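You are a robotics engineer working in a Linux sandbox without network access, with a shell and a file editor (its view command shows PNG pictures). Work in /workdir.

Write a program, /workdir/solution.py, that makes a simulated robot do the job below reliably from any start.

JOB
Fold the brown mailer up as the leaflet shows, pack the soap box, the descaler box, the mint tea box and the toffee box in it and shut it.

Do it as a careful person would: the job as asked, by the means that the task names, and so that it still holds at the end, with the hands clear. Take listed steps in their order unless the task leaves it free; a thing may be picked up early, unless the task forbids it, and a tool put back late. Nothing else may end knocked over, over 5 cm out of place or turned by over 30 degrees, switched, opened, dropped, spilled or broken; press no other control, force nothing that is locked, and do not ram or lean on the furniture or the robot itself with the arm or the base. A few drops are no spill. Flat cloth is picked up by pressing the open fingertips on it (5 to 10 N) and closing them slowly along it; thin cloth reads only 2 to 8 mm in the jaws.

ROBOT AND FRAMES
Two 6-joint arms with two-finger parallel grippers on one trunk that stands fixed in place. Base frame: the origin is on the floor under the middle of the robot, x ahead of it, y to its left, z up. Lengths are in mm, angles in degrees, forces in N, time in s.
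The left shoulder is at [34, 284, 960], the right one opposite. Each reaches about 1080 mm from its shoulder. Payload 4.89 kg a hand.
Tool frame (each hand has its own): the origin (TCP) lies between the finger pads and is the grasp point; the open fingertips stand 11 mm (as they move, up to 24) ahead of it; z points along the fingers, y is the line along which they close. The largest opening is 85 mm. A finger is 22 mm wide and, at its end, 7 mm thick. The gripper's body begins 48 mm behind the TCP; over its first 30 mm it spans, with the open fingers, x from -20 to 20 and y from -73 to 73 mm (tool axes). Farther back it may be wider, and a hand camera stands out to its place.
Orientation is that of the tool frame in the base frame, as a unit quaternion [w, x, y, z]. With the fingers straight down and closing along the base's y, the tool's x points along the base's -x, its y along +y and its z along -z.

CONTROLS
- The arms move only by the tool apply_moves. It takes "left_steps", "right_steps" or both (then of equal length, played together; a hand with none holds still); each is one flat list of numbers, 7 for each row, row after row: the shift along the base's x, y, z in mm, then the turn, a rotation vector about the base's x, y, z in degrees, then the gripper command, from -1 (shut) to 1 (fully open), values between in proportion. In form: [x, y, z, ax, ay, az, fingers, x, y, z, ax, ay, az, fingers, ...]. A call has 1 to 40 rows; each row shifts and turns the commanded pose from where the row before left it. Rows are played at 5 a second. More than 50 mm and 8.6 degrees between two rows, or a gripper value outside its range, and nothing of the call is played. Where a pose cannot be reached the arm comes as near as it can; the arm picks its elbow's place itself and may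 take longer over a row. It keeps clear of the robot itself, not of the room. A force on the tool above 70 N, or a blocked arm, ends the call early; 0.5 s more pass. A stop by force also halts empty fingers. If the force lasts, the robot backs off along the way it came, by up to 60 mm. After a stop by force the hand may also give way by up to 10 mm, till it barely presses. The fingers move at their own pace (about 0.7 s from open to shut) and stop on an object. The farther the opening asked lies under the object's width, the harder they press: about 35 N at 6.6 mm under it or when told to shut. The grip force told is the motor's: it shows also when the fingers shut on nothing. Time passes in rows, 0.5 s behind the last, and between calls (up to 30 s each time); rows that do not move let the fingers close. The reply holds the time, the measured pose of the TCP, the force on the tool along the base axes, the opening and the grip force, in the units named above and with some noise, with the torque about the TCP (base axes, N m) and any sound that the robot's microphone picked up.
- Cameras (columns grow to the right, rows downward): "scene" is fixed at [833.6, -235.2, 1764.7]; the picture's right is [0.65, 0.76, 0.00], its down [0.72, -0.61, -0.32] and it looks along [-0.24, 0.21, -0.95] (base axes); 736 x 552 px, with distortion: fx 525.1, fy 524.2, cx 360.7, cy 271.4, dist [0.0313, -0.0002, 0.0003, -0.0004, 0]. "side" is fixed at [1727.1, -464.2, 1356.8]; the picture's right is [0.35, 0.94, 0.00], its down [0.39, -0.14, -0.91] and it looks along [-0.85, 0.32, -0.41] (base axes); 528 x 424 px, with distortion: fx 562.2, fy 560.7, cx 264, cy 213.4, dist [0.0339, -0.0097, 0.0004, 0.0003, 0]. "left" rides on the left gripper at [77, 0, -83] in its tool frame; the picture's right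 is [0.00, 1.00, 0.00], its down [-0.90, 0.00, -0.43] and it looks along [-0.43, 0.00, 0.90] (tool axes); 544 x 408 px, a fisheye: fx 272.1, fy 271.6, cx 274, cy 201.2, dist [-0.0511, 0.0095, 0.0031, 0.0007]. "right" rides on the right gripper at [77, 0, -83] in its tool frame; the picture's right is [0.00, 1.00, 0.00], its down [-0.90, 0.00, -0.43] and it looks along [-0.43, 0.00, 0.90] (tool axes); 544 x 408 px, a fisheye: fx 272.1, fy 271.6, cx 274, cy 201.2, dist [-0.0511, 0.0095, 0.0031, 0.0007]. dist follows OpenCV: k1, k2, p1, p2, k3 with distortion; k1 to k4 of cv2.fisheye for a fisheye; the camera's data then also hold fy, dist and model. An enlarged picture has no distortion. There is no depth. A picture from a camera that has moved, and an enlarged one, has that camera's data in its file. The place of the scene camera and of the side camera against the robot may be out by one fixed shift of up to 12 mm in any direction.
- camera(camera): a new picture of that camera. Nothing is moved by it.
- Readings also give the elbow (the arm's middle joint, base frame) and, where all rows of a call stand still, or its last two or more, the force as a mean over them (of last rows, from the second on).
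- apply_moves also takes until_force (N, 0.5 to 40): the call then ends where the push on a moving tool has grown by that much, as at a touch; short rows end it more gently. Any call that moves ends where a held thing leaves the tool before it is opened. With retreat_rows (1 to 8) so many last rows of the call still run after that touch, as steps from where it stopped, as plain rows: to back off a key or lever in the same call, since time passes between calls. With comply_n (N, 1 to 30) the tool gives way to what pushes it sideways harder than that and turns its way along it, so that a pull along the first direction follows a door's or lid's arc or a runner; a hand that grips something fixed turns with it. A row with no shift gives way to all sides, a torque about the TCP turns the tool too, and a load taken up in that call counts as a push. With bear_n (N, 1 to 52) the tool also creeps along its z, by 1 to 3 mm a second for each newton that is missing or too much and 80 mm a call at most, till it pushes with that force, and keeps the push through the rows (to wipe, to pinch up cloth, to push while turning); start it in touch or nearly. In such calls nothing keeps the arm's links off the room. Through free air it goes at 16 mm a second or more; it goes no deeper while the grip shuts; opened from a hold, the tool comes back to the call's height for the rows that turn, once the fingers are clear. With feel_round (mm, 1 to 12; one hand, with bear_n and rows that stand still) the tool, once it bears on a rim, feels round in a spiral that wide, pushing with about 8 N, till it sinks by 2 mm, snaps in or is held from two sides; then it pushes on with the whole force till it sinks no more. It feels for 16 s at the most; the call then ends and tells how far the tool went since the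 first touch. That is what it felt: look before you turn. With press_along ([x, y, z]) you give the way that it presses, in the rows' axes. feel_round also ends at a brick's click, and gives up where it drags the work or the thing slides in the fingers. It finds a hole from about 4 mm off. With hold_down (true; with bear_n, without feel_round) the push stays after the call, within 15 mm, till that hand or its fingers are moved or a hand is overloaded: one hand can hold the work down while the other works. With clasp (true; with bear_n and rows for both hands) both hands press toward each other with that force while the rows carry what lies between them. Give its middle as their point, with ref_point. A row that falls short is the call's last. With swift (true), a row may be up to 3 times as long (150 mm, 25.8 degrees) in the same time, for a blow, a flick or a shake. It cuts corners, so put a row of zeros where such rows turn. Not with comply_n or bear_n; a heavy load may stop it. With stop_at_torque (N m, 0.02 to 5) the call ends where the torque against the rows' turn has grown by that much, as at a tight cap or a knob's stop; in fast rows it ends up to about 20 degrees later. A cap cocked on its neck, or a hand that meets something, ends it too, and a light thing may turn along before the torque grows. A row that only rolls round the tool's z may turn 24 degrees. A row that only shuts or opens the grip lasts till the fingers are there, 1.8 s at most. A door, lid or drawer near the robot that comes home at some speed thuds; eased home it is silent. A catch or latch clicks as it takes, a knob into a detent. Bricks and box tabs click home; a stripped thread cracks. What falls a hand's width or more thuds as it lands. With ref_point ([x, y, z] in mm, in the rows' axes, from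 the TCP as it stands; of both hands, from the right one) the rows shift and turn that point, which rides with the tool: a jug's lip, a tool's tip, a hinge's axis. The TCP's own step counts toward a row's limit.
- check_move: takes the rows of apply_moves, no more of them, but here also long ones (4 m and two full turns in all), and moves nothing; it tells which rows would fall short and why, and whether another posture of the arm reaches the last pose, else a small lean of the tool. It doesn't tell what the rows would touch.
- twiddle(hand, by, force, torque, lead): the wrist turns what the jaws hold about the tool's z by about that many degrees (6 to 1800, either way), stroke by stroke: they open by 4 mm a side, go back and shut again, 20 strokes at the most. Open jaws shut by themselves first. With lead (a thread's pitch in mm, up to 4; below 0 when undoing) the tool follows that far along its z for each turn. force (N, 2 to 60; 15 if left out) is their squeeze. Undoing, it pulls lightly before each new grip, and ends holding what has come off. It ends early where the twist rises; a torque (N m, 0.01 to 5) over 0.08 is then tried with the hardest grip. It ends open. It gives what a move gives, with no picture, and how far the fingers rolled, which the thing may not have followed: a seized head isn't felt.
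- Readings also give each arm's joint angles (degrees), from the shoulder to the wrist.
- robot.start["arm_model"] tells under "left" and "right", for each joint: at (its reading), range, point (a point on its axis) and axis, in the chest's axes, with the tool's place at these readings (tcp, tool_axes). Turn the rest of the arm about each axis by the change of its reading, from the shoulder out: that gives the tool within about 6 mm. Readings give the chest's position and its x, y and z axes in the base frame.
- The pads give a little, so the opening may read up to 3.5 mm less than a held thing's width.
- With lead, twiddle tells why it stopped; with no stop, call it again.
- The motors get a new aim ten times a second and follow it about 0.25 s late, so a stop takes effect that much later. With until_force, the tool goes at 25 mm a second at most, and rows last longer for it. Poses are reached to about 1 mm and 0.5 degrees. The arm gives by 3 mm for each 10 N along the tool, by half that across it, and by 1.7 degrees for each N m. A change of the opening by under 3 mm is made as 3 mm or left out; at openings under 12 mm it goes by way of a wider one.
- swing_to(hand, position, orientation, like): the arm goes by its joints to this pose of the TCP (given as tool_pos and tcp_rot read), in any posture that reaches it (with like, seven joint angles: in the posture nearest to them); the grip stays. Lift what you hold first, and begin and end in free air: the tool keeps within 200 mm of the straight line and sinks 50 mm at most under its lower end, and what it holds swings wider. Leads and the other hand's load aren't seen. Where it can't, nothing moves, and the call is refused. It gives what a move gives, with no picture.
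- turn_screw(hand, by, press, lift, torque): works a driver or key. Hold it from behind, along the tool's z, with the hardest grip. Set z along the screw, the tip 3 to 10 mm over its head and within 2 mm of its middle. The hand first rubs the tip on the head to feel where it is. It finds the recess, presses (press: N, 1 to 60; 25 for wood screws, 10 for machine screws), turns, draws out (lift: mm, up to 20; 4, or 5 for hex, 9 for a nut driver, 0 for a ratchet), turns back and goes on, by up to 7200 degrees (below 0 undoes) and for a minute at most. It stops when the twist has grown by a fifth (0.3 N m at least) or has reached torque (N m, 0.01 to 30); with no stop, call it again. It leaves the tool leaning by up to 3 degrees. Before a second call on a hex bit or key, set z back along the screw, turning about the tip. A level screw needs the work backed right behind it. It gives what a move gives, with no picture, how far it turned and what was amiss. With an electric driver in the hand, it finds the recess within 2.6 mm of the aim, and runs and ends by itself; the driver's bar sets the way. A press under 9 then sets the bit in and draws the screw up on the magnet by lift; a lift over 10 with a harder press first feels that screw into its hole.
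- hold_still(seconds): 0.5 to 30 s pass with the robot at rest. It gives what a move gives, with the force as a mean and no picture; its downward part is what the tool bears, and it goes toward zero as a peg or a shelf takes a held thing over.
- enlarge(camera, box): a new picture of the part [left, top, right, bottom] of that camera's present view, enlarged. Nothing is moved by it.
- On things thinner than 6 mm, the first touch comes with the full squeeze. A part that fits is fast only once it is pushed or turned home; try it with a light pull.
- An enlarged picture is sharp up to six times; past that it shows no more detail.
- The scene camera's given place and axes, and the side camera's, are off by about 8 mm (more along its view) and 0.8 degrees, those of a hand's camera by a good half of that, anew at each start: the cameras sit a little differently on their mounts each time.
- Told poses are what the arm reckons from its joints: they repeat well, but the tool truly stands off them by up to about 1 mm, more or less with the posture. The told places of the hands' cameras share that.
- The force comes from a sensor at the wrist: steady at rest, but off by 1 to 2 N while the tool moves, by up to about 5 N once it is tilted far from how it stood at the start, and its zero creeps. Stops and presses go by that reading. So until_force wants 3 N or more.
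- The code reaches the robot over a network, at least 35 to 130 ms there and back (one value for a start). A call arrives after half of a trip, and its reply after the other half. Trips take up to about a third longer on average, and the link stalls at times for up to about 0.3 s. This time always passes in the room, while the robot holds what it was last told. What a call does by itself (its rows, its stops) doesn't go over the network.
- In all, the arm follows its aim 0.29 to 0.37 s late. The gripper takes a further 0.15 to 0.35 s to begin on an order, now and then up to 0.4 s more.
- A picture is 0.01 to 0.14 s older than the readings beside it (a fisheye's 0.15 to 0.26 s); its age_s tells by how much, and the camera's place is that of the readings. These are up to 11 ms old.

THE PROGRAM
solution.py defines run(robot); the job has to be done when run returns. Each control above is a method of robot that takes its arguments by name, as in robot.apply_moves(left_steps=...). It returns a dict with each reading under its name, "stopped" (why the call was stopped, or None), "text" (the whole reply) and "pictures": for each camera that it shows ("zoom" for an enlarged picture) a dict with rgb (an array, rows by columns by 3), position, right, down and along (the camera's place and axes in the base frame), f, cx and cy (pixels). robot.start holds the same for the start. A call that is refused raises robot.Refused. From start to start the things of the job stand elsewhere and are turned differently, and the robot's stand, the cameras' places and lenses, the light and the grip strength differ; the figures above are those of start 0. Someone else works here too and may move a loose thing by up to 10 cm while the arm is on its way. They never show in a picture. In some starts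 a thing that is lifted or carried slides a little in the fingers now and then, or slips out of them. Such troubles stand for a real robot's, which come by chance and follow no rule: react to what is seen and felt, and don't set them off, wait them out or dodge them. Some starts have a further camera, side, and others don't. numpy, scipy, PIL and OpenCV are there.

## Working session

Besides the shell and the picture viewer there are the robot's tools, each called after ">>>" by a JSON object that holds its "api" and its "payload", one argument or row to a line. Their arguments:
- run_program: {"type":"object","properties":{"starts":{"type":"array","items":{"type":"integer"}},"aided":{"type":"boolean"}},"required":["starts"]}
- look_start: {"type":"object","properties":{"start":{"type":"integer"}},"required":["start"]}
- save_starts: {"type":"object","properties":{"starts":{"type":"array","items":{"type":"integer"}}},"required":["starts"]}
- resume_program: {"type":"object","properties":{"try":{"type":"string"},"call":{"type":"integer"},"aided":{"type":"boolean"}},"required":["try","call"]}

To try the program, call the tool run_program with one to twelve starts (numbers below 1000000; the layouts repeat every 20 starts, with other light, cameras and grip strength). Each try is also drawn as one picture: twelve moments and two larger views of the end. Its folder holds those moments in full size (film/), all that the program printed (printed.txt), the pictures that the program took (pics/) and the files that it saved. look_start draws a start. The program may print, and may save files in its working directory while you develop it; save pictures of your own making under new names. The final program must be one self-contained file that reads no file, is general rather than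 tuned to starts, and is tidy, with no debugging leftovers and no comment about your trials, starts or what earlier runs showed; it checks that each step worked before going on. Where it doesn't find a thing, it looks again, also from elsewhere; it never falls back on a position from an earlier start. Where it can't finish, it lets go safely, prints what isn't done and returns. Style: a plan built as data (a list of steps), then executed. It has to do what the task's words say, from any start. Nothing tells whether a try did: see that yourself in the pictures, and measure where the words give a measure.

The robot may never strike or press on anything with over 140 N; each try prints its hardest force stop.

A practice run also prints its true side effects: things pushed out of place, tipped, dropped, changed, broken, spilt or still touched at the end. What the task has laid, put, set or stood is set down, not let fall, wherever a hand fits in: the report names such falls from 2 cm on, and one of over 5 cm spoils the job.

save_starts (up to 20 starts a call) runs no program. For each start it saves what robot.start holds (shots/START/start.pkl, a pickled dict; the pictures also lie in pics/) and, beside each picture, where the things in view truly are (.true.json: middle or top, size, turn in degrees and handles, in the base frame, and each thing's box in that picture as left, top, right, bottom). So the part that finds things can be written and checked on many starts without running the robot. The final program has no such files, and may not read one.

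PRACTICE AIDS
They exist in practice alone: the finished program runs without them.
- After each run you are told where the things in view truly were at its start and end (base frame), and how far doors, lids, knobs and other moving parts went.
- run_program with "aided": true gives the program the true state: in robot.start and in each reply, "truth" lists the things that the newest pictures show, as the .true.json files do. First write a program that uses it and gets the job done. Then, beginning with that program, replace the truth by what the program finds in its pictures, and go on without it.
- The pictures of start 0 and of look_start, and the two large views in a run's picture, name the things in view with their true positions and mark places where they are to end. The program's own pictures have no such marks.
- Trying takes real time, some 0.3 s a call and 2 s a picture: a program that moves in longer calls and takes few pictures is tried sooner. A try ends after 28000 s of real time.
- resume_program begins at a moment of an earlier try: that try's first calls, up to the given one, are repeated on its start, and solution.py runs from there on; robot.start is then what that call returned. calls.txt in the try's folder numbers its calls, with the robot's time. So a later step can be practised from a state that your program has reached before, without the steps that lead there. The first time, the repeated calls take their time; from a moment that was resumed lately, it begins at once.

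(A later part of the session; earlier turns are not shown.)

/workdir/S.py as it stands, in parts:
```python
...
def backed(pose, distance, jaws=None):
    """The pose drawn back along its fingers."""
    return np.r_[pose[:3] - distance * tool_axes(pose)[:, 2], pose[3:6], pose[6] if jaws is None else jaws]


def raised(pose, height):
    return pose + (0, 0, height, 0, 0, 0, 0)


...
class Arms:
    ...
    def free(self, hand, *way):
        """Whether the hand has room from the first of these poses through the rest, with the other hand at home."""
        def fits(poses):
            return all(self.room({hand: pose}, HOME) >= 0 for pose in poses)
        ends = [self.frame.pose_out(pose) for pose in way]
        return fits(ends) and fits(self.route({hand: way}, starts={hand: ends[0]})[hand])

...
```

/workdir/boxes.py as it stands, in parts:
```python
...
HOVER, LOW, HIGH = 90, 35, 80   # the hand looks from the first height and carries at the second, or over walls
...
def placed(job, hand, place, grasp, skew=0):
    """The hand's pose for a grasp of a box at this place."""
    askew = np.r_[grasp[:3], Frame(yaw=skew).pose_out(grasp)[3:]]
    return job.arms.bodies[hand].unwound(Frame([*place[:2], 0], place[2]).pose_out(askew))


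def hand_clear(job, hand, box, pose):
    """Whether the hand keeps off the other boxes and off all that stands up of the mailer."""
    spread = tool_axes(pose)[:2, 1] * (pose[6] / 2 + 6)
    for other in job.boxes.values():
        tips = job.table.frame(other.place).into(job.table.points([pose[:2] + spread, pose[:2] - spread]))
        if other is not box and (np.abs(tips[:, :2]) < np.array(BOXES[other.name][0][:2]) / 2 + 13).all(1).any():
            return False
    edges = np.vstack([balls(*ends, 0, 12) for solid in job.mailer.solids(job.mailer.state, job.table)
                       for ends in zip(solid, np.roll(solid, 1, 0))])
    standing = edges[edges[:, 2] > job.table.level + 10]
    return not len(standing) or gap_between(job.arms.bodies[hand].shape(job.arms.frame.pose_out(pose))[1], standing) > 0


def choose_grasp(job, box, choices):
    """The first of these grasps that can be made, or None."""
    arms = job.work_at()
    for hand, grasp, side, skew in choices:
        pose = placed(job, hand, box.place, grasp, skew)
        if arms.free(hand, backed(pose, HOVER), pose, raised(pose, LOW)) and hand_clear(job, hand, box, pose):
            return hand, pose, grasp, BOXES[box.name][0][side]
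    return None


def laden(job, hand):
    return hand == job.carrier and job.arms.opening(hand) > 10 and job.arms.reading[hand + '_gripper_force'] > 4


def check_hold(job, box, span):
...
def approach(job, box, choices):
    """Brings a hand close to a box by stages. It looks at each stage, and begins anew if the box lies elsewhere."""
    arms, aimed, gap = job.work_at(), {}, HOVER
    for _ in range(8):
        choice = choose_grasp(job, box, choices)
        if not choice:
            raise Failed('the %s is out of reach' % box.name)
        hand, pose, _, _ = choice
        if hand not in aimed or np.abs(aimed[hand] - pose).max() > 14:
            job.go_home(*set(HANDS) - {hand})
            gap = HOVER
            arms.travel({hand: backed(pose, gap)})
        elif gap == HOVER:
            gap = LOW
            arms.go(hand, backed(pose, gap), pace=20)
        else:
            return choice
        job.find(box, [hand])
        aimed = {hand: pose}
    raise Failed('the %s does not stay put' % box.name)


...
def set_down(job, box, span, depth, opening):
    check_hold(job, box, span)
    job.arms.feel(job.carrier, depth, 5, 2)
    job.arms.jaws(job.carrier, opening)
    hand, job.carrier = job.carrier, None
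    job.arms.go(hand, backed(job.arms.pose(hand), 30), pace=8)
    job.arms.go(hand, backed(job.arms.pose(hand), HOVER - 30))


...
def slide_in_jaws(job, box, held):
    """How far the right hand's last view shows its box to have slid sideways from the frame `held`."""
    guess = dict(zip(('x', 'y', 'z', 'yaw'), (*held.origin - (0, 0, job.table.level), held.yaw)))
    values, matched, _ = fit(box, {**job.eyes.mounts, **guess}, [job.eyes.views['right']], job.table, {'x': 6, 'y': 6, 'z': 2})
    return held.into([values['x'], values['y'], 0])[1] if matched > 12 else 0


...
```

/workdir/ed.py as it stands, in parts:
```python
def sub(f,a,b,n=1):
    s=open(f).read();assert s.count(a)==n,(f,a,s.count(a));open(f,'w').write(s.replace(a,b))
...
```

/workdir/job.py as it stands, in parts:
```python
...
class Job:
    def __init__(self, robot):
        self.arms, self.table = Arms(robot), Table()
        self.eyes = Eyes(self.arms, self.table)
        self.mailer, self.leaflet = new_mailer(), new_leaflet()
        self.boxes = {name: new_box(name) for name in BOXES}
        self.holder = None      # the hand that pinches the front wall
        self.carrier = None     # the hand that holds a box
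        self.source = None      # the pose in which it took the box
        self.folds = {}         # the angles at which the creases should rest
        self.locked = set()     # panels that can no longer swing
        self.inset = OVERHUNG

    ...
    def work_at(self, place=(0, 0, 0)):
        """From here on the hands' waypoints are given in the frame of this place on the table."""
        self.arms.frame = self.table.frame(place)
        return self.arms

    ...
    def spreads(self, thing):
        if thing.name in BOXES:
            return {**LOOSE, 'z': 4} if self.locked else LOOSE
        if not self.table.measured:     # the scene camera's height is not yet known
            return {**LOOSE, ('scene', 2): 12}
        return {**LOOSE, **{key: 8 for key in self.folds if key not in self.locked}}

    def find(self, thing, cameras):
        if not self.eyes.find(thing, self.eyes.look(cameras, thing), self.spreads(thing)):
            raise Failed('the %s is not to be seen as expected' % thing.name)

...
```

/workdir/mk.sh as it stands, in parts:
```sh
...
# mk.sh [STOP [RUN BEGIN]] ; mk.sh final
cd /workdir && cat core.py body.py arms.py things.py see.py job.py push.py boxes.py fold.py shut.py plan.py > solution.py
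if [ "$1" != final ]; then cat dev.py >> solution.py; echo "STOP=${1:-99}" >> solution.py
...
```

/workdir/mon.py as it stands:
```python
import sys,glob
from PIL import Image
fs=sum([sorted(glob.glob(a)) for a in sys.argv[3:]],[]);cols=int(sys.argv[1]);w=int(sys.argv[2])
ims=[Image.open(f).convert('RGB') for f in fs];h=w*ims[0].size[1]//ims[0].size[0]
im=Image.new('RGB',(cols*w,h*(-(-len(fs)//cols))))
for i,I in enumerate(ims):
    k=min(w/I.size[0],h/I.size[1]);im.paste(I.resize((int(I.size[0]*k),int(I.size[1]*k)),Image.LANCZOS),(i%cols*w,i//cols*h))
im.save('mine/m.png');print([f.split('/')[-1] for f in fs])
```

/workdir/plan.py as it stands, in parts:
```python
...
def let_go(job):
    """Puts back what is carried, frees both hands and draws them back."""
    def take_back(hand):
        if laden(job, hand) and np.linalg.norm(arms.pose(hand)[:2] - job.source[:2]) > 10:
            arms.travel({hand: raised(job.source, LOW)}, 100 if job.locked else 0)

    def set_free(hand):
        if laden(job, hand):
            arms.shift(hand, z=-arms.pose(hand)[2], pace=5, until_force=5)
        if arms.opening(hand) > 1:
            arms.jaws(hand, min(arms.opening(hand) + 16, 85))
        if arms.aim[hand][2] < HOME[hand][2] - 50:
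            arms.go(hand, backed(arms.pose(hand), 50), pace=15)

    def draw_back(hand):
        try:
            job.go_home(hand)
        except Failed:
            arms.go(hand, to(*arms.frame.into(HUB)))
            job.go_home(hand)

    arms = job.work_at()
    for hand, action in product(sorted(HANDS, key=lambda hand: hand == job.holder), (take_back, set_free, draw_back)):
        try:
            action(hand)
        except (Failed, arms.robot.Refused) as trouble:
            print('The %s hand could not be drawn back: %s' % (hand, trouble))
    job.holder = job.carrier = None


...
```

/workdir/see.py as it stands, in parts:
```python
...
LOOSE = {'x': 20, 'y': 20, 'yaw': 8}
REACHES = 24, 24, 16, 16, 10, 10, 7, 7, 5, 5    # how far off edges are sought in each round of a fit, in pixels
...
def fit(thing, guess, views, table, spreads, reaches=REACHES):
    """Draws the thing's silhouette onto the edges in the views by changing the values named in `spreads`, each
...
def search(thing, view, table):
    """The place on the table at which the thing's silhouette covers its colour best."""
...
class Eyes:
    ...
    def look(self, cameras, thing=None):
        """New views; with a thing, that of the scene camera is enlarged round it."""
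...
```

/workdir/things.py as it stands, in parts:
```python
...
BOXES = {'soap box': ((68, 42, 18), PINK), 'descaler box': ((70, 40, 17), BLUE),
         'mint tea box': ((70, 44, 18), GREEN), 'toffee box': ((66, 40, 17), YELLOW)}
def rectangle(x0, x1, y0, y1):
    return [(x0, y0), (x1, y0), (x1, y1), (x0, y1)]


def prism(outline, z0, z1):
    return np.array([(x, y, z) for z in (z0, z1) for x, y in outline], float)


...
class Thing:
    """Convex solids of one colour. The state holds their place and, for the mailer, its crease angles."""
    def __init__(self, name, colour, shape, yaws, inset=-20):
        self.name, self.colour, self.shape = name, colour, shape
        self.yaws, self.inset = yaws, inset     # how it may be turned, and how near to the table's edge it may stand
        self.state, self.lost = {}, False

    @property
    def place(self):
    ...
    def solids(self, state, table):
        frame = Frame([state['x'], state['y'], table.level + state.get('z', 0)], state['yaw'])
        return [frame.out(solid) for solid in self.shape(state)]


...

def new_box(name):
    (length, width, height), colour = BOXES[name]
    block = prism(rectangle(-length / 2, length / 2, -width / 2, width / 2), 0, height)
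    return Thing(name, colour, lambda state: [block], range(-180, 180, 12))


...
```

```bash
cd /workdir && cat see.py
```

```text
# ---------------------------------------------------------------- seeing

CAMERAS = ('scene',) + HANDS
LOOSE = {'x': 20, 'y': 20, 'yaw': 8}
REACHES = 24, 24, 16, 16, 10, 10, 7, 7, 5, 5    # how far off edges are sought in each round of a fit, in pixels
SQUARE_TO = np.array([[0, -1], [1, 0]])


def lookup(image, pixels):
    pixels = np.float32(np.clip(pixels, -9, 9999))
    return cv2.remap(image, pixels[..., 0], pixels[..., 1], cv2.INTER_LINEAR)


def paint(image, pixels, value):
    cv2.fillPoly(image, [np.int32(np.clip(pixels, -3000, 3000) * 8)], value, shift=3)


def footprint(solids):
    mask = np.zeros(GRID.shape[:2], np.uint8)
    for solid in solids:
        paint(mask, cv2.convexHull(np.float32((solid[:, :2] - GRID[0, 0])[:, ::-1] / CELL)), 1)
    return mask > 0


def distance_from(mask):
    """Each cell's distance in mm from the nearest marked cell."""
    return cv2.distanceTransform(np.uint8(mask == 0), cv2.DIST_L2, 5) * CELL


class View:
    """One picture, with its tones taken against the table's and with the arms and the floor masked."""

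    def __init__(self, camera, picture, mounts, arms, table, focus):
        self.camera, self.picture, self.mounts = camera, picture, mounts
        self.place = np.array(picture['position'], float)
        self.axes = np.array([picture[axis] for axis in ('right', 'down', 'along')], float)
        red, green, blue = np.log(cv2.GaussianBlur(np.float32(picture['rgb']), (0, 0), 0.7) + 4).transpose(2, 0, 1)
        self.tones = np.dstack([red - green, green - blue, (red + green + blue) / 3])
        self.bare_of_arms = np.ones_like(red)
        for ball, pixel in zip(arms, self.pixels(arms[:, :3])):
            size = (ball[3] + 6) / np.linalg.norm(ball[:3] - self.place)
            if size < 0.7 and (ball[:3] - self.place) @ self.axes[2] > 20:
                cv2.circle(self.bare_of_arms, tuple(map(int, pixel)), int(1.2 * picture['f'] * np.arcsin(size)), 0, -1)
        self.clear = self.bare_of_arms.copy()
        if table.measured:
            floor = np.array(rectangle(-300, 1700, table.right - 1000, table.right + 3))
            paint(self.clear, self.pixels(table.points(np.vstack(np.linspace(floor, np.roll(floor, -1, 0), 80, axis=1)))), 0)
        grey = self.table_tone(table, focus)
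        self.tones -= grey
        self.headroom = max(np.log(250) - grey[2], 0.2)

    def pixels(self, points, mounts=None):
        """Where points show. `mounts` holds, by camera and axis, how far each camera sits off its told place."""
        picture, mount = self.picture, [(mounts or self.mounts)[self.camera, i] for i in range(6)]
        x, y, z = np.moveaxis(((points - self.place) @ self.axes.T - mount[:3]) @ turn(mount[3:]), -1, 0)
        k = picture['dist'] if picture.get('model') else np.zeros(5)
        if picture.get('model') == 'fisheye':
            aside = np.hypot(x, y) + 1e-9
            angle = np.arctan2(aside, z)
            gain = angle * np.polyval([*k[::-1], 1], np.minimum(angle, 1.3) ** 2) / aside
            u, v = x * gain, y * gain
        else:
            x, y = x / np.maximum(z, 1), y / np.maximum(z, 1)
            r2 = np.minimum(x * x + y * y, 2)
            gain = 1 + k[0] * r2 + k[1] * r2 ** 2 + k[4] * r2 ** 3 + 2 * (k[2] * y + k[3] * x)
            u, v = x * gain + k[3] * r2, y * gain + k[2] * r2
        return np.stack([picture['f'] * u + picture['cx'], picture.get('fy', picture['f']) * v + picture['cy']], -1)

    def table_tone(self, table, focus):
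        """The tone of the table near the focus: of all that is greyish there, that which is least brown."""
        plan = GRID[::3, ::3][table.inside(GRID[::3, ::3]) > 10]
        pixels = self.pixels(table.points(plan[np.argsort(np.linalg.norm(plan - focus, axis=1))]))[None]
        tones = lookup(self.tones, pixels)[lookup(self.clear, pixels) == 1]
        greys = tones[(np.abs(tones - (0, 0.02, 4.9)) < (0.2, 0.2, 1)).all(1)]
        if len(greys) < 10:
            return np.median(self.tones, (0, 1))
        warmth = greys[:, :2].sum(1)
        return np.median(greys[warmth < np.percentile(warmth, 20) + 0.18][:400], 0)

    def likeness(self, colour):
        """From 1 where the picture has this colour to -1 where it has another; 0 where it is masked."""
        red, green, light = self.tones.transpose(2, 0, 1)
        if colour == WHITE:
            like = np.minimum(10 * (light + 2 * np.minimum(red + green, 0.08)) - 2, 0.4 - 2 * self.likeness(BROWN))
        elif colour == YELLOW:      # under glare only its hue tells it from the card
            ratio = (red + 1j * green) / complex(*colour)
            like = 6 * (ratio.real - 1.9 * np.abs(ratio.imag) + 0.22 * np.minimum(light, 0.25) - 0.275)
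        else:
            ratio = (red + 1j * green) / complex(*colour)
            if colour == PINK:      # it washes out in a bright picture
                ratio += 1.5 * np.maximum(light / self.headroom - 0.4, 0)
            like = 2 * (np.minimum(ratio.real, 1) - np.maximum(np.abs(ratio.imag) - 0.15, 0)) - 1
        return np.float32(np.clip(like, -1, 1) * self.clear)

    def rim(self, solids):
        """Points round the solids' silhouette, as blends of their corners, and the way out there in the picture."""
        corners = np.vstack(solids)
        pick, first = np.eye(len(corners)), 0
        covered, blends, normals = np.zeros_like(self.clear), [], []
        for solid in solids:
            rays = (solid - self.place) @ self.axes.T
            rays /= np.linalg.norm(rays, axis=1)[:, None]
            ahead = unit(rays.mean(0))
            right = unit(np.cross([0, 1, 0], ahead))
            flat = rays @ np.c_[right, np.cross(ahead, right)] / np.maximum(rays @ ahead, 0.05)[:, None]
            hull = cv2.convexHull(np.float32(flat * 1000), returnPoints=False).ravel() + first
            first += len(solid)
            ends = np.roll(hull, -1)
            counts = np.int32(np.linalg.norm(corners[ends] - corners[hull], axis=1) / 4) + 1
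            share = np.concatenate([np.arange(count) / count for count in counts])
            along = np.repeat(pick[ends] - pick[hull], counts, 0)
            blend = np.repeat(pick[hull], counts, 0) + share[:, None] * along
            pixels = self.pixels(blend @ corners)
            paint(covered, pixels, 1)
            normal = (self.pixels((blend + along / 100) @ corners) - pixels) @ SQUARE_TO
            blends.append(blend[share > 0])
            normals.append((normal / (np.hypot(*normal.T)[:, None] + 1e-12))[share > 0])
        blend, normal = np.vstack(blends), np.vstack(normals)
        beside = self.pixels(blend @ corners)[:, None] + np.array([-5, 2.5, 5])[:, None] * normal[:, None]
        free = ((lookup(covered, beside) > 0.5) == (True, False, False)).all(1) & (lookup(self.clear, beside) == 1).all(1)
        spacing = 4 * self.picture['f'] / np.linalg.norm(corners - self.place, axis=1).mean()
        distinct = np.unique(np.round(beside[free, 1] / spacing), axis=0, return_index=True)[1]
        return blend[free][distinct], normal[free][distinct]


def edge_offsets(likeness, pixels, normals, reach):
    """How far along each normal the colour ends, in pixels; NaN where there is no clean edge within reach."""
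    steps = np.arange(-reach - 4, reach + 5)
    profile = lookup(likeness, pixels[:, None] + steps[:, None] * normals[:, None])
    runs = np.lib.stride_tricks.sliding_window_view(profile, 8, axis=1)
    clean = (runs[..., 3] > 0) & (runs[..., 4] <= 0) & (runs[..., :3].mean(2) > 0.2) & (runs[..., 5:].mean(2) < -0.3)
    offsets = np.where(clean, steps[3:-4] + runs[..., 3] / np.maximum(runs[..., 3] - runs[..., 4], 1e-6), np.inf)
    nearest = offsets[np.arange(len(pixels)), np.abs(offsets).argmin(1)]
    return np.where(np.isfinite(nearest), nearest, np.nan)


def fit(thing, guess, views, table, spreads, reaches=REACHES):
    """Draws the thing's silhouette onto the edges in the views by changing the values named in `spreads`, each
    within about its spread. Gives the values, the number of rim points on an edge and the number in view."""
    values, keys, spread = dict(guess), list(spreads), np.array(list(spreads.values()), float)
    start, likenesses = np.array([values[key] for key in keys]), [view.likeness(thing.colour) for view in views]
    for reach in reaches:
        trials = [values] + [{**values, key: values[key] + 0.05} for key in keys]
        solids = [thing.solids(trial, table) for trial in trials]
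        corners = [np.vstack(each) for each in solids]
        now = np.array([values[key] for key in keys])
        stiffness, pull, matched, total = np.diag(spread ** -2), (start - now) / spread ** 2, 0, 0
        for view, likeness in zip(views, likenesses):
            blend, normals = view.rim(solids[0])
            if not len(blend):
                continue
            pixels = np.array([view.pixels(blend @ each, trial) for each, trial in zip(corners, trials)])
            offsets = edge_offsets(likeness, pixels[0], normals, reach)
            seen = np.isfinite(offsets)
            slack = 1 + view.picture['f'] / np.linalg.norm(blend[seen] @ corners[0] - view.place, axis=1)
            slopes = ((pixels[1:] - pixels[0]) * normals).sum(2)[:, seen] / 0.05
            weights = 1 / ((reach - 5) ** 2 / 2 + slack ** 2 + 4 * offsets[seen] ** 2)
            stiffness += slopes * weights @ slopes.T
            pull += slopes * weights @ offsets[seen]
            matched, total = matched + np.sum(np.abs(offsets[seen]) < 1.4 * slack), total + len(blend)
        values.update(zip(keys, now + np.linalg.solve(stiffness, pull)))
    return {key: values[key] for key in keys}, matched, total


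def search(thing, view, table):
    """The place on the table at which the thing's silhouette covers its colour best."""
    plan = lookup(view.likeness(thing.colour), view.pixels(table.points(GRID)))
    allowed = table.inside(GRID) > (thing.inset if table.measured else -200)

    def best_cover(near, yaw):
        solids = thing.solids({**thing.state, 'x': near[0], 'y': near[1], 'yaw': yaw}, table)
        shadows = [view.place[:2] + ray[:, :2] * (table.level - view.place[2]) / np.minimum(ray[:, 2:], -20) - near
                   for ray in (solid - view.place for solid in solids)]
        half = min(int(np.abs(np.vstack(shadows)).max() / CELL) + 8, 140)
        inside = np.zeros((2 * half + 1,) * 2, np.float32)
        for shadow in shadows:
            paint(inside, cv2.convexHull(np.float32(shadow[:, ::-1] / CELL + half)), 1)
        around = cv2.dilate(inside, np.ones((11, 11))) - inside
        pattern = inside / (inside.sum() + 1) - around / (around.sum() + 1)
        scores = cv2.filter2D(plan, -1, pattern, borderType=cv2.BORDER_CONSTANT)[allowed]
        return scores.max(), *GRID[allowed][scores.argmax()], yaw

    place = thing.place if thing.state else GRID[allowed].mean(0)
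    yaws = [yaw for yaw in thing.yaws if not thing.state or abs(wrap(yaw - place[2])) <= 90]
    for _ in range(2):      # a tall thing's silhouette depends on where it stands
        _, *place = max(best_cover(np.array(place[:2]), yaw) for yaw in yaws)
    return dict(zip(LOOSE, place))


def plainness(view, frame, panel, folds):
    """The share of a panel's cut edges that the picture shows sharply where these crease angles would put them."""
    _, crease, out, flat = PANELS[panel]
    count = len(flat) // 2
    corners = frame.out(panel_corners(panel, folds)).reshape(2, count, 3).mean(0)
    depths, sharp = (flat[:count, :2] - crease) @ out, []
    for i in range(count):
        length = np.linalg.norm(corners[i] - corners[i - 1])
        if max(depths[i - 1], depths[i]) > 1 and length > 18:
            pixels = view.pixels(np.linspace(corners[i - 1], corners[i], int(length / 2)))
            across = pixels[:, None] + np.arange(-4, 5)[:, None] * (unit(pixels[-1] - pixels[0]) @ SQUARE_TO)
            light = lookup(view.tones, across)[lookup(view.bare_of_arms, across).min(1) == 1][..., 2]
            sharp += list(np.abs(light[:, 3:] - light[:, :-3]).max(1) > 0.15)
    return np.mean(sharp) if len(sharp) > 15 else np.nan


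class Eyes:
    def __init__(self, arms, table):
        self.arms, self.table, self.views = arms, table, {}
        self.mounts = {(camera, axis): 0 for camera in CAMERAS for axis in range(6)}
        self.overview = None

    def look(self, cameras, thing=None):
        """New views; with a thing, that of the scene camera is enlarged round it."""
        robot, focus = self.arms.robot, thing.place[:2] if thing else (650, 0)
        self.arms.call('hold_still', seconds=0.5)
        for camera in cameras:
            picture = None
            if camera == 'scene' and thing:
                pixels = self.overview.pixels(np.vstack(thing.solids(thing.state, self.table)))
                size = np.array(self.overview.clear.shape[::-1])
                box = [*np.clip(pixels.min(0) - 50, 0, size - 60), *np.clip(pixels.max(0) + 50, 60, size)]
                picture = robot.enlarge(camera=camera, box=[int(edge) for edge in box])['pictures']['zoom']
            self.views[camera] = View(camera, picture or robot.camera(camera=camera)['pictures'][camera],
                                      self.mounts, self.arms.shape(), self.table, focus)
            if camera == 'scene' and not thing:
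                self.overview = self.views[camera]
        return [self.views[camera] for camera in cameras]

    def find(self, thing, views, spreads=LOOSE, share=0.6):
        """Finds the thing near its last place, else anywhere in the views. Tells whether that share of its rim fits."""
        best, nearby = (0, {}), [(None, REACHES), (None, REACHES[4:])] if thing.state else []
        for view, reaches in nearby + [(view, REACHES) for view in views]:
            if best[0] >= max(share, 0.8 if view else 0.9):
                break
            guess = {**self.mounts, **thing.state, 'z': 0, **(search(thing, view, self.table) if view else {})}
            values, matched, total = fit(thing, guess, views, self.table, spreads, reaches)
            best = max(best, (matched / max(total, 33) - (0.1 if view else 0), values), key=lambda each: each[0])
        thing.lost = best[0] < share
        for key, value in ({} if thing.lost else best[1]).items():
            (self.mounts if key in self.mounts else thing.state)[key] = value
        return not thing.lost

    def bare_table(self):
        """1 for the cells in which the last overview shows the table's own grey, -1 for others, 0 for hidden ones."""
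        pixels = self.overview.pixels(self.table.points(GRID))
        grey = (np.abs(lookup(self.overview.tones, pixels)) < (0.05, 0.05, 0.36)).all(2)
        return np.where(grey, 1, -1) * (lookup(self.overview.bare_of_arms, pixels) == 1)

    def measure_table(self, mailer):
        """Finds the table's right and near edges in the last overview."""
        table, xs, ys = self.table, GRID[:, 0, 0], GRID[0, :, 1]
        top = np.where(footprint(mailer.solids(mailer.state, table)), 1, self.bare_table())

        def beginning(votes, places):
            climb = np.cumsum(np.where(votes > 0, 1, -1))
            end = np.argmax(climb - np.minimum.accumulate(climb))
            return places[np.argmin(climb[:end + 1])] + CELL / 2
        table.right = beginning(top[(xs > table.near) & (xs < table.far)].sum(0), ys)
        table.near = beginning(top[:, (ys > table.right) & (ys < table.right + TABLE_SIZE[1] / 2)].sum(1), xs)
        table.far, table.left, table.measured = table.near + TABLE_SIZE[0], table.right + TABLE_SIZE[1], True
```

```bash
cd /workdir && grep -n -B7 "^!!" runs/042_start6[569]/log.txt runs/042_start7[17]/log.txt | grep -v "roll the left\|side wall" | awk -F'log.txt' '{print substr($1,15,2) $2}' | grep -B7 "to be seen\|no room\|out of reach\|in the jaws\|stayed" | cut -c1-150 | grep -v "mailer slr" | head -70; ls runs/042_start64/o377*
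```

```text
65-20-   #45 descal r 52/52 (368 -122 152) err(-0.8 1.1 0.5)
65-21-   #48 descal r 42/42 (368 -122 153) err(-0.8 1.3 0.5)
65-22-   #53 feel r 1.6 open 40.0
65-23-   #58 descal r 54/54 (280 -120 182) err(-0.5 0.2 0.1)
65-24-6 put the mint tea box ready  #58 t96
65-25-   #61 mint t r 50/50 (990 -144 63) err(-0.7 0.2 0.3)
65-26-   #64 mint t r 34/34 (990 -144 64) err(-0.5 0.4 0.6)
65:27:!! Trying to put the mint tea box ready: no room to put the box
--
66-16-   #29 descal r 50/50 (421 19 146) err(-0.1 0.2 0.3)
66-17-   #32 descal r 42/42 (421 20 147) err(-0.2 0.7 0.6)
66-18-   #37 feel r 1.1 open 40.0
66-19-   #42 descal r 55/55 (341 20 146) err(-0.1 0.4 -0.6)
66-20-6 put the mint tea box ready  #42 t77
66-21-   #45 mint t r 53/53 (898 256 33) err(0.4 0.6 -0.0)
66-22-   #48 mint t r 48/48 (899 255 33) err(0.5 0.3 -0.0)
66:23:!! Trying to put the mint tea box ready: the mint tea box is not in the jaws
--
66-28-   #68 feel r 11.0 open 44.4
66-29-   #73 mint t r 52/52 (342 143 -276) err(-0.5 0.6 0.4)
66-30-7 put the toffee box ready  #73 t135
66-31-   #76 toffee r 46/46 (995 49 28) err(-0.5 0.7 -0.1)
66-32-   #79 toffee r 0/39 (995 49 28) err(33.5 -83.3 7.9)
66-33-   #79 toffee r 0/39 (995 49 28) err(33.5 -83.3 7.9)
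66-34-   #79 toffee r 16/27 (954 114 -66) err(-8.1 -17.9 -85.8)
66:35:!! Trying to put the toffee box ready: the toffee box is not to be seen as expected
--
69-74-   es liw 0.33/0.83 true -0.0
69:75:!! Trying to fold the left outer wall up: the left outer wall has not stayed folded
--
71-16-6 put the mint tea box ready  #26 t49
71-17-   #29 mint t r 47/47 (1064 -134 2) err(0.6 0.6 -0.1)
71-18-   #32 mint t r 33/33 (1064 -134 2) err(0.7 0.9 0.3)
71-19-   #37 feel r 6.4 open 43.2
71-20-   #42 mint t r 22/42 (401 -182 -58) err(1.1 -0.7 0.2)
71-21-   #42 mint t r 23/42 (401 -182 -58) err(1.1 -0.7 0.2)
71-22-   #42 mint t r 21/42 (401 -182 -58) err(0.9 -0.9 -0.1)
71:23:!! Trying to put the mint tea box ready: the mint tea box is not to be seen as expected
--
77-83-   #311 <heard: click, click>
77-84-   #314 feel r 66.0 open 0.0
77-85-16 pack the soap box  #317 t607
77-86-   #323 soap b r 53/53 (362 399 51) err(0.7 -0.9 0.4) z=1.9/0.2
77-87-   #326 soap b r 0/46 (362 399 51) err(-36.3 45.1 -0.6) z=0.0/0.2
77-88-   #326 soap b r 0/46 (362 399 51) err(-36.3 45.1 -0.6) z=0.0/0.2
77-89-   #326 soap b r 55/55 (397 353 52) err(-0.5 -0.6 -0.3) z=0.6/0.2
77:90:!! Trying to pack the soap box: the soap box is out of reach
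runs/042_start64/o377_desc.jpg
```

```bash
cd /workdir && python3 mon.py 3 544 runs/042_start64/o377_desc.jpg runs/042_start71/o042_mint.jpg runs/042_start66/o079_toff.jpg; sed -n 66,84p runs/042_start69/log.txt | cut -c1-170; sed -n 20,27p runs/042_start66/log.txt | cut -c1-170
```

```text
['o377_desc.jpg', 'o042_mint.jpg', 'o079_toff.jpg']
   es riw 0.63/0.07 true 45.4
13 fold the left outer wall up  #230 t416
   #239 mailer slr 277/282 (595 -205 -90) err(0.1 0.9 0.0)
   #250 mailer slr 195/257 (598 -206 -89) err(0.4 -4.2 1.5) lbe=79/85 low=21/-0
   #250 mailer slr 193/258 (598 -206 -89) err(0.1 -3.5 1.1) lbe=79/85 low=26/-0
   #250 mailer slr 192/256 (598 -206 -89) err(0.3 -4.1 1.5) lbe=79/85 low=22/-0
   #250 mailer slr 18/366 (520 27 -172) err(-77.8 229.3 -82.3) low=46/-0
   #250 mailer slr 4/171 (652 -211 -164) err(54.3 -8.8 -74.1) low=46/-0
   es liw 0.33/0.83 true -0.0
!! Trying to fold the left outer wall up: the left outer wall has not stayed folded
13 fold the left outer wall up  #255 t471
   #260 mailer slr 266/278 (597 -201 -90) err(-0.6 0.8 0.0) fw=92/86
   #265 mailer slr 297/306 (597 -201 -90) err(-0.7 0.9 0.0)
   #271 mailer slr 256/263 (597 -202 -90) err(-0.7 0.5 0.3)
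   #282 mailer slr 193/195 (598 -203 -90) err(-0.1 -0.6 -0.1) lbe=83/89
   es liw 0.78/0.43 true 46.5
14 roll the left inner wall over and lock it  #282 t509
   #297 <heard: click, click>
   #297 feel l 66.3 open 0.0
6 put the mint tea box ready  #42 t77
   #45 mint t r 53/53 (898 256 33) err(0.4 0.6 -0.0)
   #48 mint t r 48/48 (899 255 33) err(0.5 0.3 -0.0)
!! Trying to put the mint tea box ready: the mint tea box is not in the jaws
6 put the mint tea box ready  #55 t103
   #57 mint t s 56/56 (897 261 45) err(-3.8 -0.6 -0.5)
   #60 mint t r 55/55 (901 262 45) err(0.4 0.5 0.2)
   #63 mint t r 43/43 (902 263 45) err(0.7 0.8 0.1)
```

View /workdir/mine/m.png

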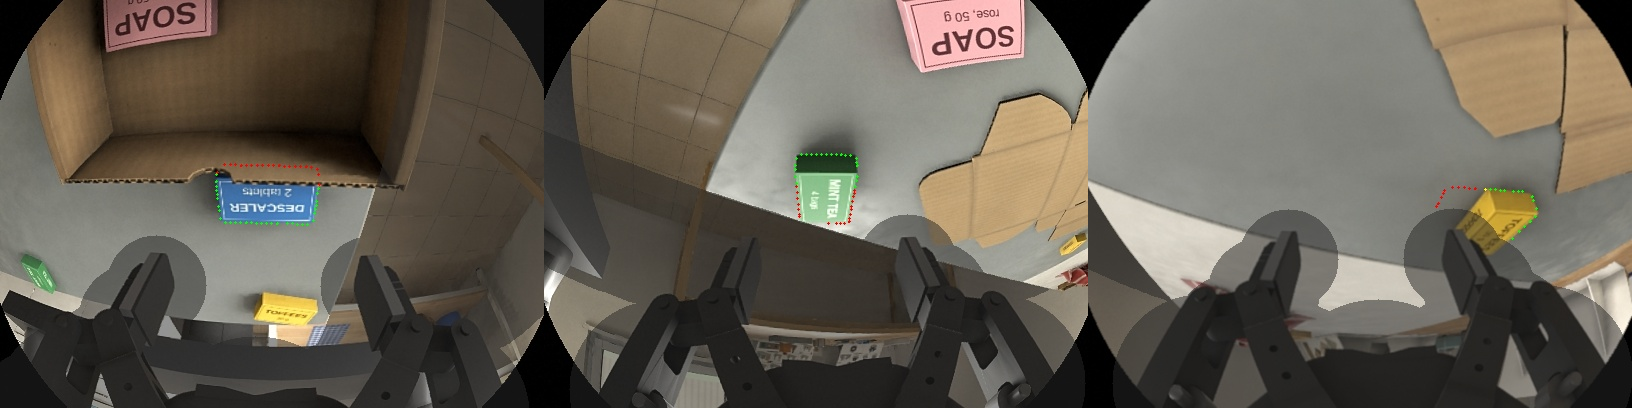

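```bash
cd /workdir && cat ed.py && python3 - <<'E'
from ed import *
sub('things.py','''        self.state, self.lost = {}, False
''','''        self.state, self.lost = {}, False
        self.postures = [{}]                    # the ways in which it may lie
''')
sub('things.py','''def new_box(name):
    (length, width, height), colour = BOXES[name]
    block = prism(rectangle(-length / 2, length / 2, -width / 2, width / 2), 0, height)
    return Thing(name, colour, lambda state: [block], range(-180, 180, 12))
''','''class Box(Thing):
    def __init__(self, name):
        super().__init__(name, BOXES[name][1], self.block, range(-180, 180, 12))
        self.postures = [{'on edge': False}, {'on edge': True}]
        self.misses = []    # the hand's poses in the tries to move it that have failed

    def size(self, state=None):
        length, width, height = BOXES[self.name][0]
        return np.array((length, height, width) if (state or self.state).get('on edge') else (length, width, height))

    def block(self, state):
        length, width, height = self.size(state)
        return [prism(rectangle(-length / 2, length / 2, -width / 2, width / 2), 0, height)]
''')
sub('job.py','new_box(name)','Box(name)')
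s=open('see.py').read();a=s.index("    def find(self, thing, views");b=s.index("    def bare_table")
s=s[:a]+'''    def find(self, thing, views, spreads=LOOSE, share=0.6, trust=0):
        """Finds the thing near its last place, else anywhere in the views. Tells whether that share of its rim fits.
        A share that is less by `trust` will do where it fits at the very place that was expected."""
        best, tries = (0, {}), [(None, {}, REACHES), (None, {}, REACHES[4:])] if thing.state else []
        for view, posture, reaches in tries + [(view, posture, REACHES) for posture in thing.postures for view in views]:
            if best[0] >= max(share, 0.8 if view else 0.9):
                break
            guess = {**thing.state, 'z': 0, **posture}
            guess.update(search(thing, guess, view, self.table) if view else {})
            values, matched, total = fit(thing, {**self.mounts, **guess}, views, self.table, spreads, reaches)
            credit = -0.1 if view else trust * all(abs(values[key] - guess[key]) < 4 for key in LOOSE)
            best = max(best, (matched / max(total, 33) + credit, {**posture, **values}), key=lambda each: each[0])
        thing.lost = best[0] < share
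        for key, value in ({} if thing.lost else best[1]).items():
            (self.mounts if key in self.mounts else thing.state)[key] = value
        return not thing.lost

'''+s[b:]
open('see.py','w').write(s)
sub('see.py','def search(thing, view, table):','def search(thing, state, view, table):')
sub('see.py',"thing.solids({**thing.state, 'x': near[0]","thing.solids({**state, 'x': near[0]")
sub('job.py',"self.eyes.look(cameras, thing), self.spreads(thing)):","self.eyes.look(cameras, thing), self.spreads(thing), trust=0.2 * (thing.name in BOXES)):")
sub('boxes.py',"np.array(BOXES[other.name][0][:2]) / 2 + 13","other.size()[:2] / 2 + 13")
s=open('boxes.py').read();a=s.index("def choose_grasp");b=s.index("def laden")
s=s[:a]+'''def choose_grasp(job, box, choices):
    """The first of these grasps that can be made, if possible unlike those that have failed; or None."""
    arms, repeat = job.work_at(), None
    for hand, grasp, side, skew in choices:
        pose = placed(job, hand, box.place, grasp, skew)
        if arms.free(hand, backed(pose, HOVER), pose, raised(pose, LOW)) and hand_clear(job, hand, box, pose):
            choice = hand, pose, grasp, box.size()[side]
            if all(np.abs(pose - miss).max() > 20 for miss in box.misses):
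                return choice
            repeat = repeat or choice
    return repeat


'''+s[b:]
open('boxes.py','w').write(s)
sub('boxes.py','''        job.find(box, [hand])
        aimed = {hand: pose}
''','''        job.errand = box, pose
        job.find(box, [hand])
        aimed = {hand: pose}
''')
sub('boxes.py',"    hand, job.carrier = job.carrier, None\n","    hand, job.carrier, job.errand = job.carrier, None, None\n")
sub('boxes.py',"{**job.eyes.mounts, **guess}, [job.eyes.views['right']]","{**job.eyes.mounts, **box.state, **guess}, [job.eyes.views['right']]")
sub('job.py',"        self.source = None ","        self.errand = None      # the box that a hand is after, and the pose that it aims at\n        self.source = None ")
sub('plan.py',"    job.holder = job.carrier = None\n","""    if job.errand:
        box, pose = job.errand
        box.misses.append(pose)
    job.holder = job.carrier = job.errand = None
""")
E
grep -n "new_box\|search(" *.py | grep -v "^solution\|^S.py\|^bak"; cat push.py; sed -n '/^8 /,/^9 /p' runs/042_start79/log.txt | cut -c1-170
```

```text
def sub(f,a,b,n=1):
    s=open(f).read();assert s.count(a)==n,(f,a,s.count(a));open(f,'w').write(s.replace(a,b))
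def between(f,a,b,new):
    s=open(f).read();i=s.index(a);j=s.index(b,i) if b else len(s);open(f,'w').write(s[:i]+new+s[j:])
arms.py:87:            row = re.search(r'row (\d+)', stopped or '')
c1.py:12:            done.add((g[1],g[2]));b=new_box([k for k in BOXES if k.startswith(g[2])][0]);p,e=[np.array(g[i].split(),float) for i in(6,7)]
dev.py:15:            if re.search('sound|heard|click|thud|microph',l): log('   #%d <%s>'%(s.n,l[:100]))
dev.py:16:        if r.get('stopped') and not re.search('grown|grew|touch|changed by as much',r['stopped']): log('   #%d STOP'%s.n,r['stopped'][:110])
f1.py:5:    m=re.search(r'row 4: ([^;)]*)',t);why=m[1] if m else 'early' if 'row ' in t and 'short by' in t else 'ok';C[hand,why]+=1
f2.py:4:    m=re.search(r'row 4: ([^;)]*)',t);why=m[1] if m else 'early' if 'row ' in t and 'short by' in t else 'ok'
pk.py:14:        m=re.search(r'feel r ([\d.]+)',l)
see.py:167:def search(thing, state, view, table):
see.py:239:            guess.update(search(thing, guess, view, self.table) if view else {})
v1.py:35:    m.place=search(m,V[0],740,al);t1=time.time()-t;tm=T['brown mailer'];tp=np.r_[tm['centre'][:2],tm['yaw']]
v1.py:43:        b=new_box(k) if k in BOXES else new_leaflet();b.place=search(b,V[0],740,al);tp=np.r_[T[k]['centre'][:2],T[k]['yaw']]
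v2.py:14:    for th in [new_mailer(),new_leaflet()]+[new_box(k) for k in BOXES]:
v2.py:15:        val,m,tot=fit(th,{**e.mounts,**search(th,v[0],t)},v,t,LOOSE);th.state.update(val);q=T[th.name.replace('mailer','brown mailer')];d=th.place-np.r_[q['centre'][:2],q['yaw']];d[2]=wrap(d[2],180)
v3.py:14:    for th in [new_mailer(),new_leaflet()]+[new_box(k) for k in BOXES]:
v3.py:15:        val,m,tot=fit(th,{**e.mounts,**search(th,v[0],t)},v,t,LOOSE);th.state.update(val);q=T[th.name.replace('mailer','brown mailer')];d=th.place-np.r_[q['centre'][:2],q['yaw']];d[2]=wrap(d[2],180)
v4.py:6:    v=e.look(['scene'])[0];q=T[th.name.replace('mailer','brown mailer')];g=search(th,v,t);th.place=np.r_[q['centre'][:2],q['yaw']];print(n,g,th.place)


# ---------------------------------------------------------------- sliding the flat mailer to the table's edge

BALANCE, GYRATION = (0, 50), 165    # the flat mailer's centre of mass and the radius of its friction
OUTLINE = np.array([complex(s * x, y) for s in (-1, 1) for x, y in (
    (50, -119), (124, -115), (149, -101), (227, -53), (227, 0), (227, 53), (149, 101), (138, 171), (138, 210), (72, 288))])

# The shut fingers fit these nooks of the outline, and can push there in these directions.
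NOOKS = (((156, -71.5), (95, 115, 135, 155, 175)), ((156, 71.5), (185, 205, 225, 245, 265)),
         ((94.5, 239), (195, 220, 245)))
PUSHES = np.array([(s * x, y, 90 + s * (way - 90), length) for s in (-1, 1) for (x, y), ways in NOOKS
                   for way in ways for length in (14, 28, 44, 62, 82, 105, 130)])


def heading(angle):
    return np.exp(1j * np.radians(angle))


def as_pairs(numbers):
    return np.stack([numbers.real, numbers.imag], -1)


def laid(places, points):
    """Points of the pattern, as complex numbers, with the mailer at these places."""
    return places[..., :1] + 1j * places[..., 1:2] + heading(places[..., 2:]) * points


def pushed(places, pushes, part=1):
    """Where a push takes the flat mailer, by the usual model of slow sliding."""
    x, y, way, length = np.moveaxis(pushes, -1, 0)
    spin = np.degrees(((x - BALANCE[0]) * sin(way) - (y - BALANCE[1]) * cos(way)) * length * part / GYRATION ** 2)
    yaw, balance = places[..., 2], complex(*BALANCE)
    middle = laid(places, balance)[..., 0] + length * part * np.sinc(spin / 360) * heading(yaw + way + spin / 2)
    origin = middle - heading(yaw + spin) * balance
    return np.stack([origin.real, origin.imag, yaw + spin], -1)


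def misfit(job, places):
    """Under 1 where the front wall's right end juts out over the table's edge and both arms can work on it."""
    off = places - (650, job.table.right + 60, -50)
    return np.linalg.norm([off[..., 0] / 65, off[..., 1] / 27, wrap(off[..., 2]) / 21], axis=0)


def leaflet_gap(job, points):
    local = (points - complex(*job.leaflet.place[:2])) / heading(job.leaflet.place[2])
    return np.maximum(np.abs(local.real) - LEAFLET[1, 0], LEAFLET[1, 1] - local.imag)


def hazard(job, places, boxes):
    """A cost for each push's place: near the leaflet, on a box, too far off the table, or the nook out of reach."""
    rim, nook = laid(places, OUTLINE), laid(places, PUSHES[:, :1] + 1j * PUSHES[:, 1:2])[..., 0]
    support = job.table.inside(as_pairs(laid(places, complex(*BALANCE))[..., 0]))
    stretch = np.abs(nook - complex(*job.arms.bodies['right'].foot[:2]))
    shortfalls = [30 - leaflet_gap(job, rim).min(-1), 75 - support, 50 - leaflet_gap(job, nook), stretch - 880]
    shortfalls += [(60 - np.abs(rim - complex(*box.place[:2])).min(-1)) / 10 for box in boxes]
    return np.maximum(shortfalls, 0).sum(0) / 6


def push_way(place, push):
    """The right hand's poses for a push: down beside the nook, along with the mailer, back a little and up."""
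    x, y, way, length = push
    nook = complex(x, y)
    clear = nook + 9 * complex(np.sign(x), np.sign(y))
    places = [pushed(place, push, part) for part in np.linspace(0, 1, 7)]
    roll = 180 + wrap(places[3][2] - 90, 180) - places[3][2]
    stops = [(place, clear, 70), (place, clear, 0.2), *[(each, nook, 0.2) for each in places],
             (places[-1], nook - 4 * heading(way), 0.2), (places[-1], clear, 70)]
    return [to(*as_pairs(laid(each, point))[0], z, each[2] + roll, (0, 0), 0) for each, point, z in stops]


def plan_pushes(job, boxes):
    """The cheapest series of pushes that a beam search finds, of those whose first push the right hand can make."""
    start = job.mailer.place
    places, costs, series, options = start[None], np.zeros(1), [[]], []
    for _ in range(6):
        ends = pushed(places[:, None], PUSHES)
        spent = costs[:, None] + 0.3 + PUSHES[:, 3] / 500
        spent += sum(hazard(job, pushed(places[:, None], PUSHES, part), boxes) for part in (0.1, 0.55, 1))
        totals = spent + np.maximum(misfit(job, ends), 0.3)
        order = np.argsort(totals, axis=None)
        distinct = np.unique(np.round(ends.reshape(-1, 3)[order] / (20, 20, 8)), axis=0, return_index=True)[1]
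        best = np.unravel_index(order[np.sort(distinct)[:80]], totals.shape)
        places, costs, series = ends[best], spent[best], [series[i] + [j] for i, j in zip(*best)]
        options += zip(totals[best], series)
    barred = set()
    for _, pushes in sorted(options):
        if pushes[0] not in barred and job.work_at().free('right', *push_way(start, PUSHES[pushes[0]])):
            return PUSHES[pushes]
        barred.add(pushes[0])
    raise Failed('no way to push the mailer')


def slide_to_edge(job):
    job.go_home('left')
    for _ in range(14):
        x, y, _ = job.table.frame(job.mailer.place).out([*BALANCE, 0])
        job.work_at().travel({'right': to(min(x, 750), min(y - 30, 50), 220, 220, (0, 0), 0)})
        job.locate(['right'])
        place = job.mailer.place
        if misfit(job, place) < 1:
            return
        push = plan_pushes(job, job.boxes.values())[0]
        job.work_at().travel({'right': push_way(place, push)[0]})
        job.locate(['right'])
        if np.abs(wrap(job.mailer.place - place)).max() < 6:
            _, down, *along, up = push_way(job.mailer.place, push)
            job.work_at().go('right', raised(down, 12))
            job.arms.go('right', raised(down, 4), down, *along, pace=12)
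            job.arms.go('right', up)
            job.mailer.place = pushed(job.mailer.place, push)
    raise Failed('the mailer does not slide into place')
8 fold the front wall up  #58 t108
   #61 mailer r 210/215 (645 -120 12) err(-0.4 -0.5 -0.2)
   #64 mailer r 95/95 (646 -119 12) err(1.1 -0.2 -0.0)
   #70 mailer r 166/166 (575 -215 -35) err(-0.7 -0.4 -0.1)
   #73 mailer r 66/66 (574 -216 -35) err(-2.4 -0.6 -0.3)
   #75 STOP stopped in row 7 (right hand): the force on the tool passed its limit at 70 N (the readings are from after the
!! Trying to fold the front wall up: the arm was stopped: stopped in row 7 (right hand): the force on the tool passed its limit at 70 N (the readings are from after the s
8 fold the front wall up  #78 t147
   #81 mailer r 171/171 (577 -215 -35) err(-0.7 0.5 0.5)
   #84 mailer r 67/67 (576 -215 -36) err(-2.1 0.4 0.4)
   #90 mailer r 183/183 (609 -208 -38) err(-0.6 0.1 -0.1)
   #93 mailer r 125/135 (609 -207 -38) err(-0.8 0.9 -0.2)
   #99 mailer r 157/157 (617 -232 -53) err(-1.1 -0.5 -0.4)
   #105 mailer slr 413/425 (617 -232 -53) err(-1.4 -0.1 -0.4)
   #107 feel l 7.3 open 0.0
   #112 mailer slr 309/310 (617 -232 -53) err(-1.3 0.8 -0.4)
   #121 mailer slr 375/379 (618 -232 -53) err(-0.6 -0.2 0.3)
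   es fw 0.68/0.19 true 85.0
9 fold the back wall up  #121 t226
```

```bash
cd /workdir && grep -h "passed its limit" runs/0[345]*/log.txt -H | cut -c1-110; cat runs/042_start79/printed.txt | head -3 | cut -c1-400; sed -n 74,77p runs/042_start79/calls.txt; grep "feel" runs/042_start79/log.txt | head -3; python3 mon.py 3 544 runs/042_start79/o073_mail.jpg runs/042_start79/o084_mail.jpg
```

```text
runs/036_start55/log.txt:   #7 STOP stopped in row 11 (right hand): the force on the tool passed its limit at 
runs/036_start55/log.txt:!! Trying to feel the table's height: the arm was stopped: stopped in row 11 (right h
runs/042_start79/log.txt:   #75 STOP stopped in row 7 (right hand): the force on the tool passed its limit at 
runs/042_start79/log.txt:!! Trying to fold the front wall up: the arm was stopped: stopped in row 7 (right han
Trying to fold the front wall up: the arm was stopped: stopped in row 7 (right hand): the force on the tool passed its limit at 70 N (the readings are from after the stop); the commanded pose is now the measured one
Trying to roll the left inner wall over and lock it: the tabs have not clicked home
Trying to roll the left inner wall over and lock it: the side wall is not in the jaws
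74 137.9 s apply_moves
75 139.8 s apply_moves
76 140.8 s apply_moves
77 142.4 s apply_moves
1 feel the table's height  #3 t5
   #7 feel r -0.2 open 0.0
   #37 feel r 2.6 open 43.9
['o073_mail.jpg', 'o084_mail.jpg']
```

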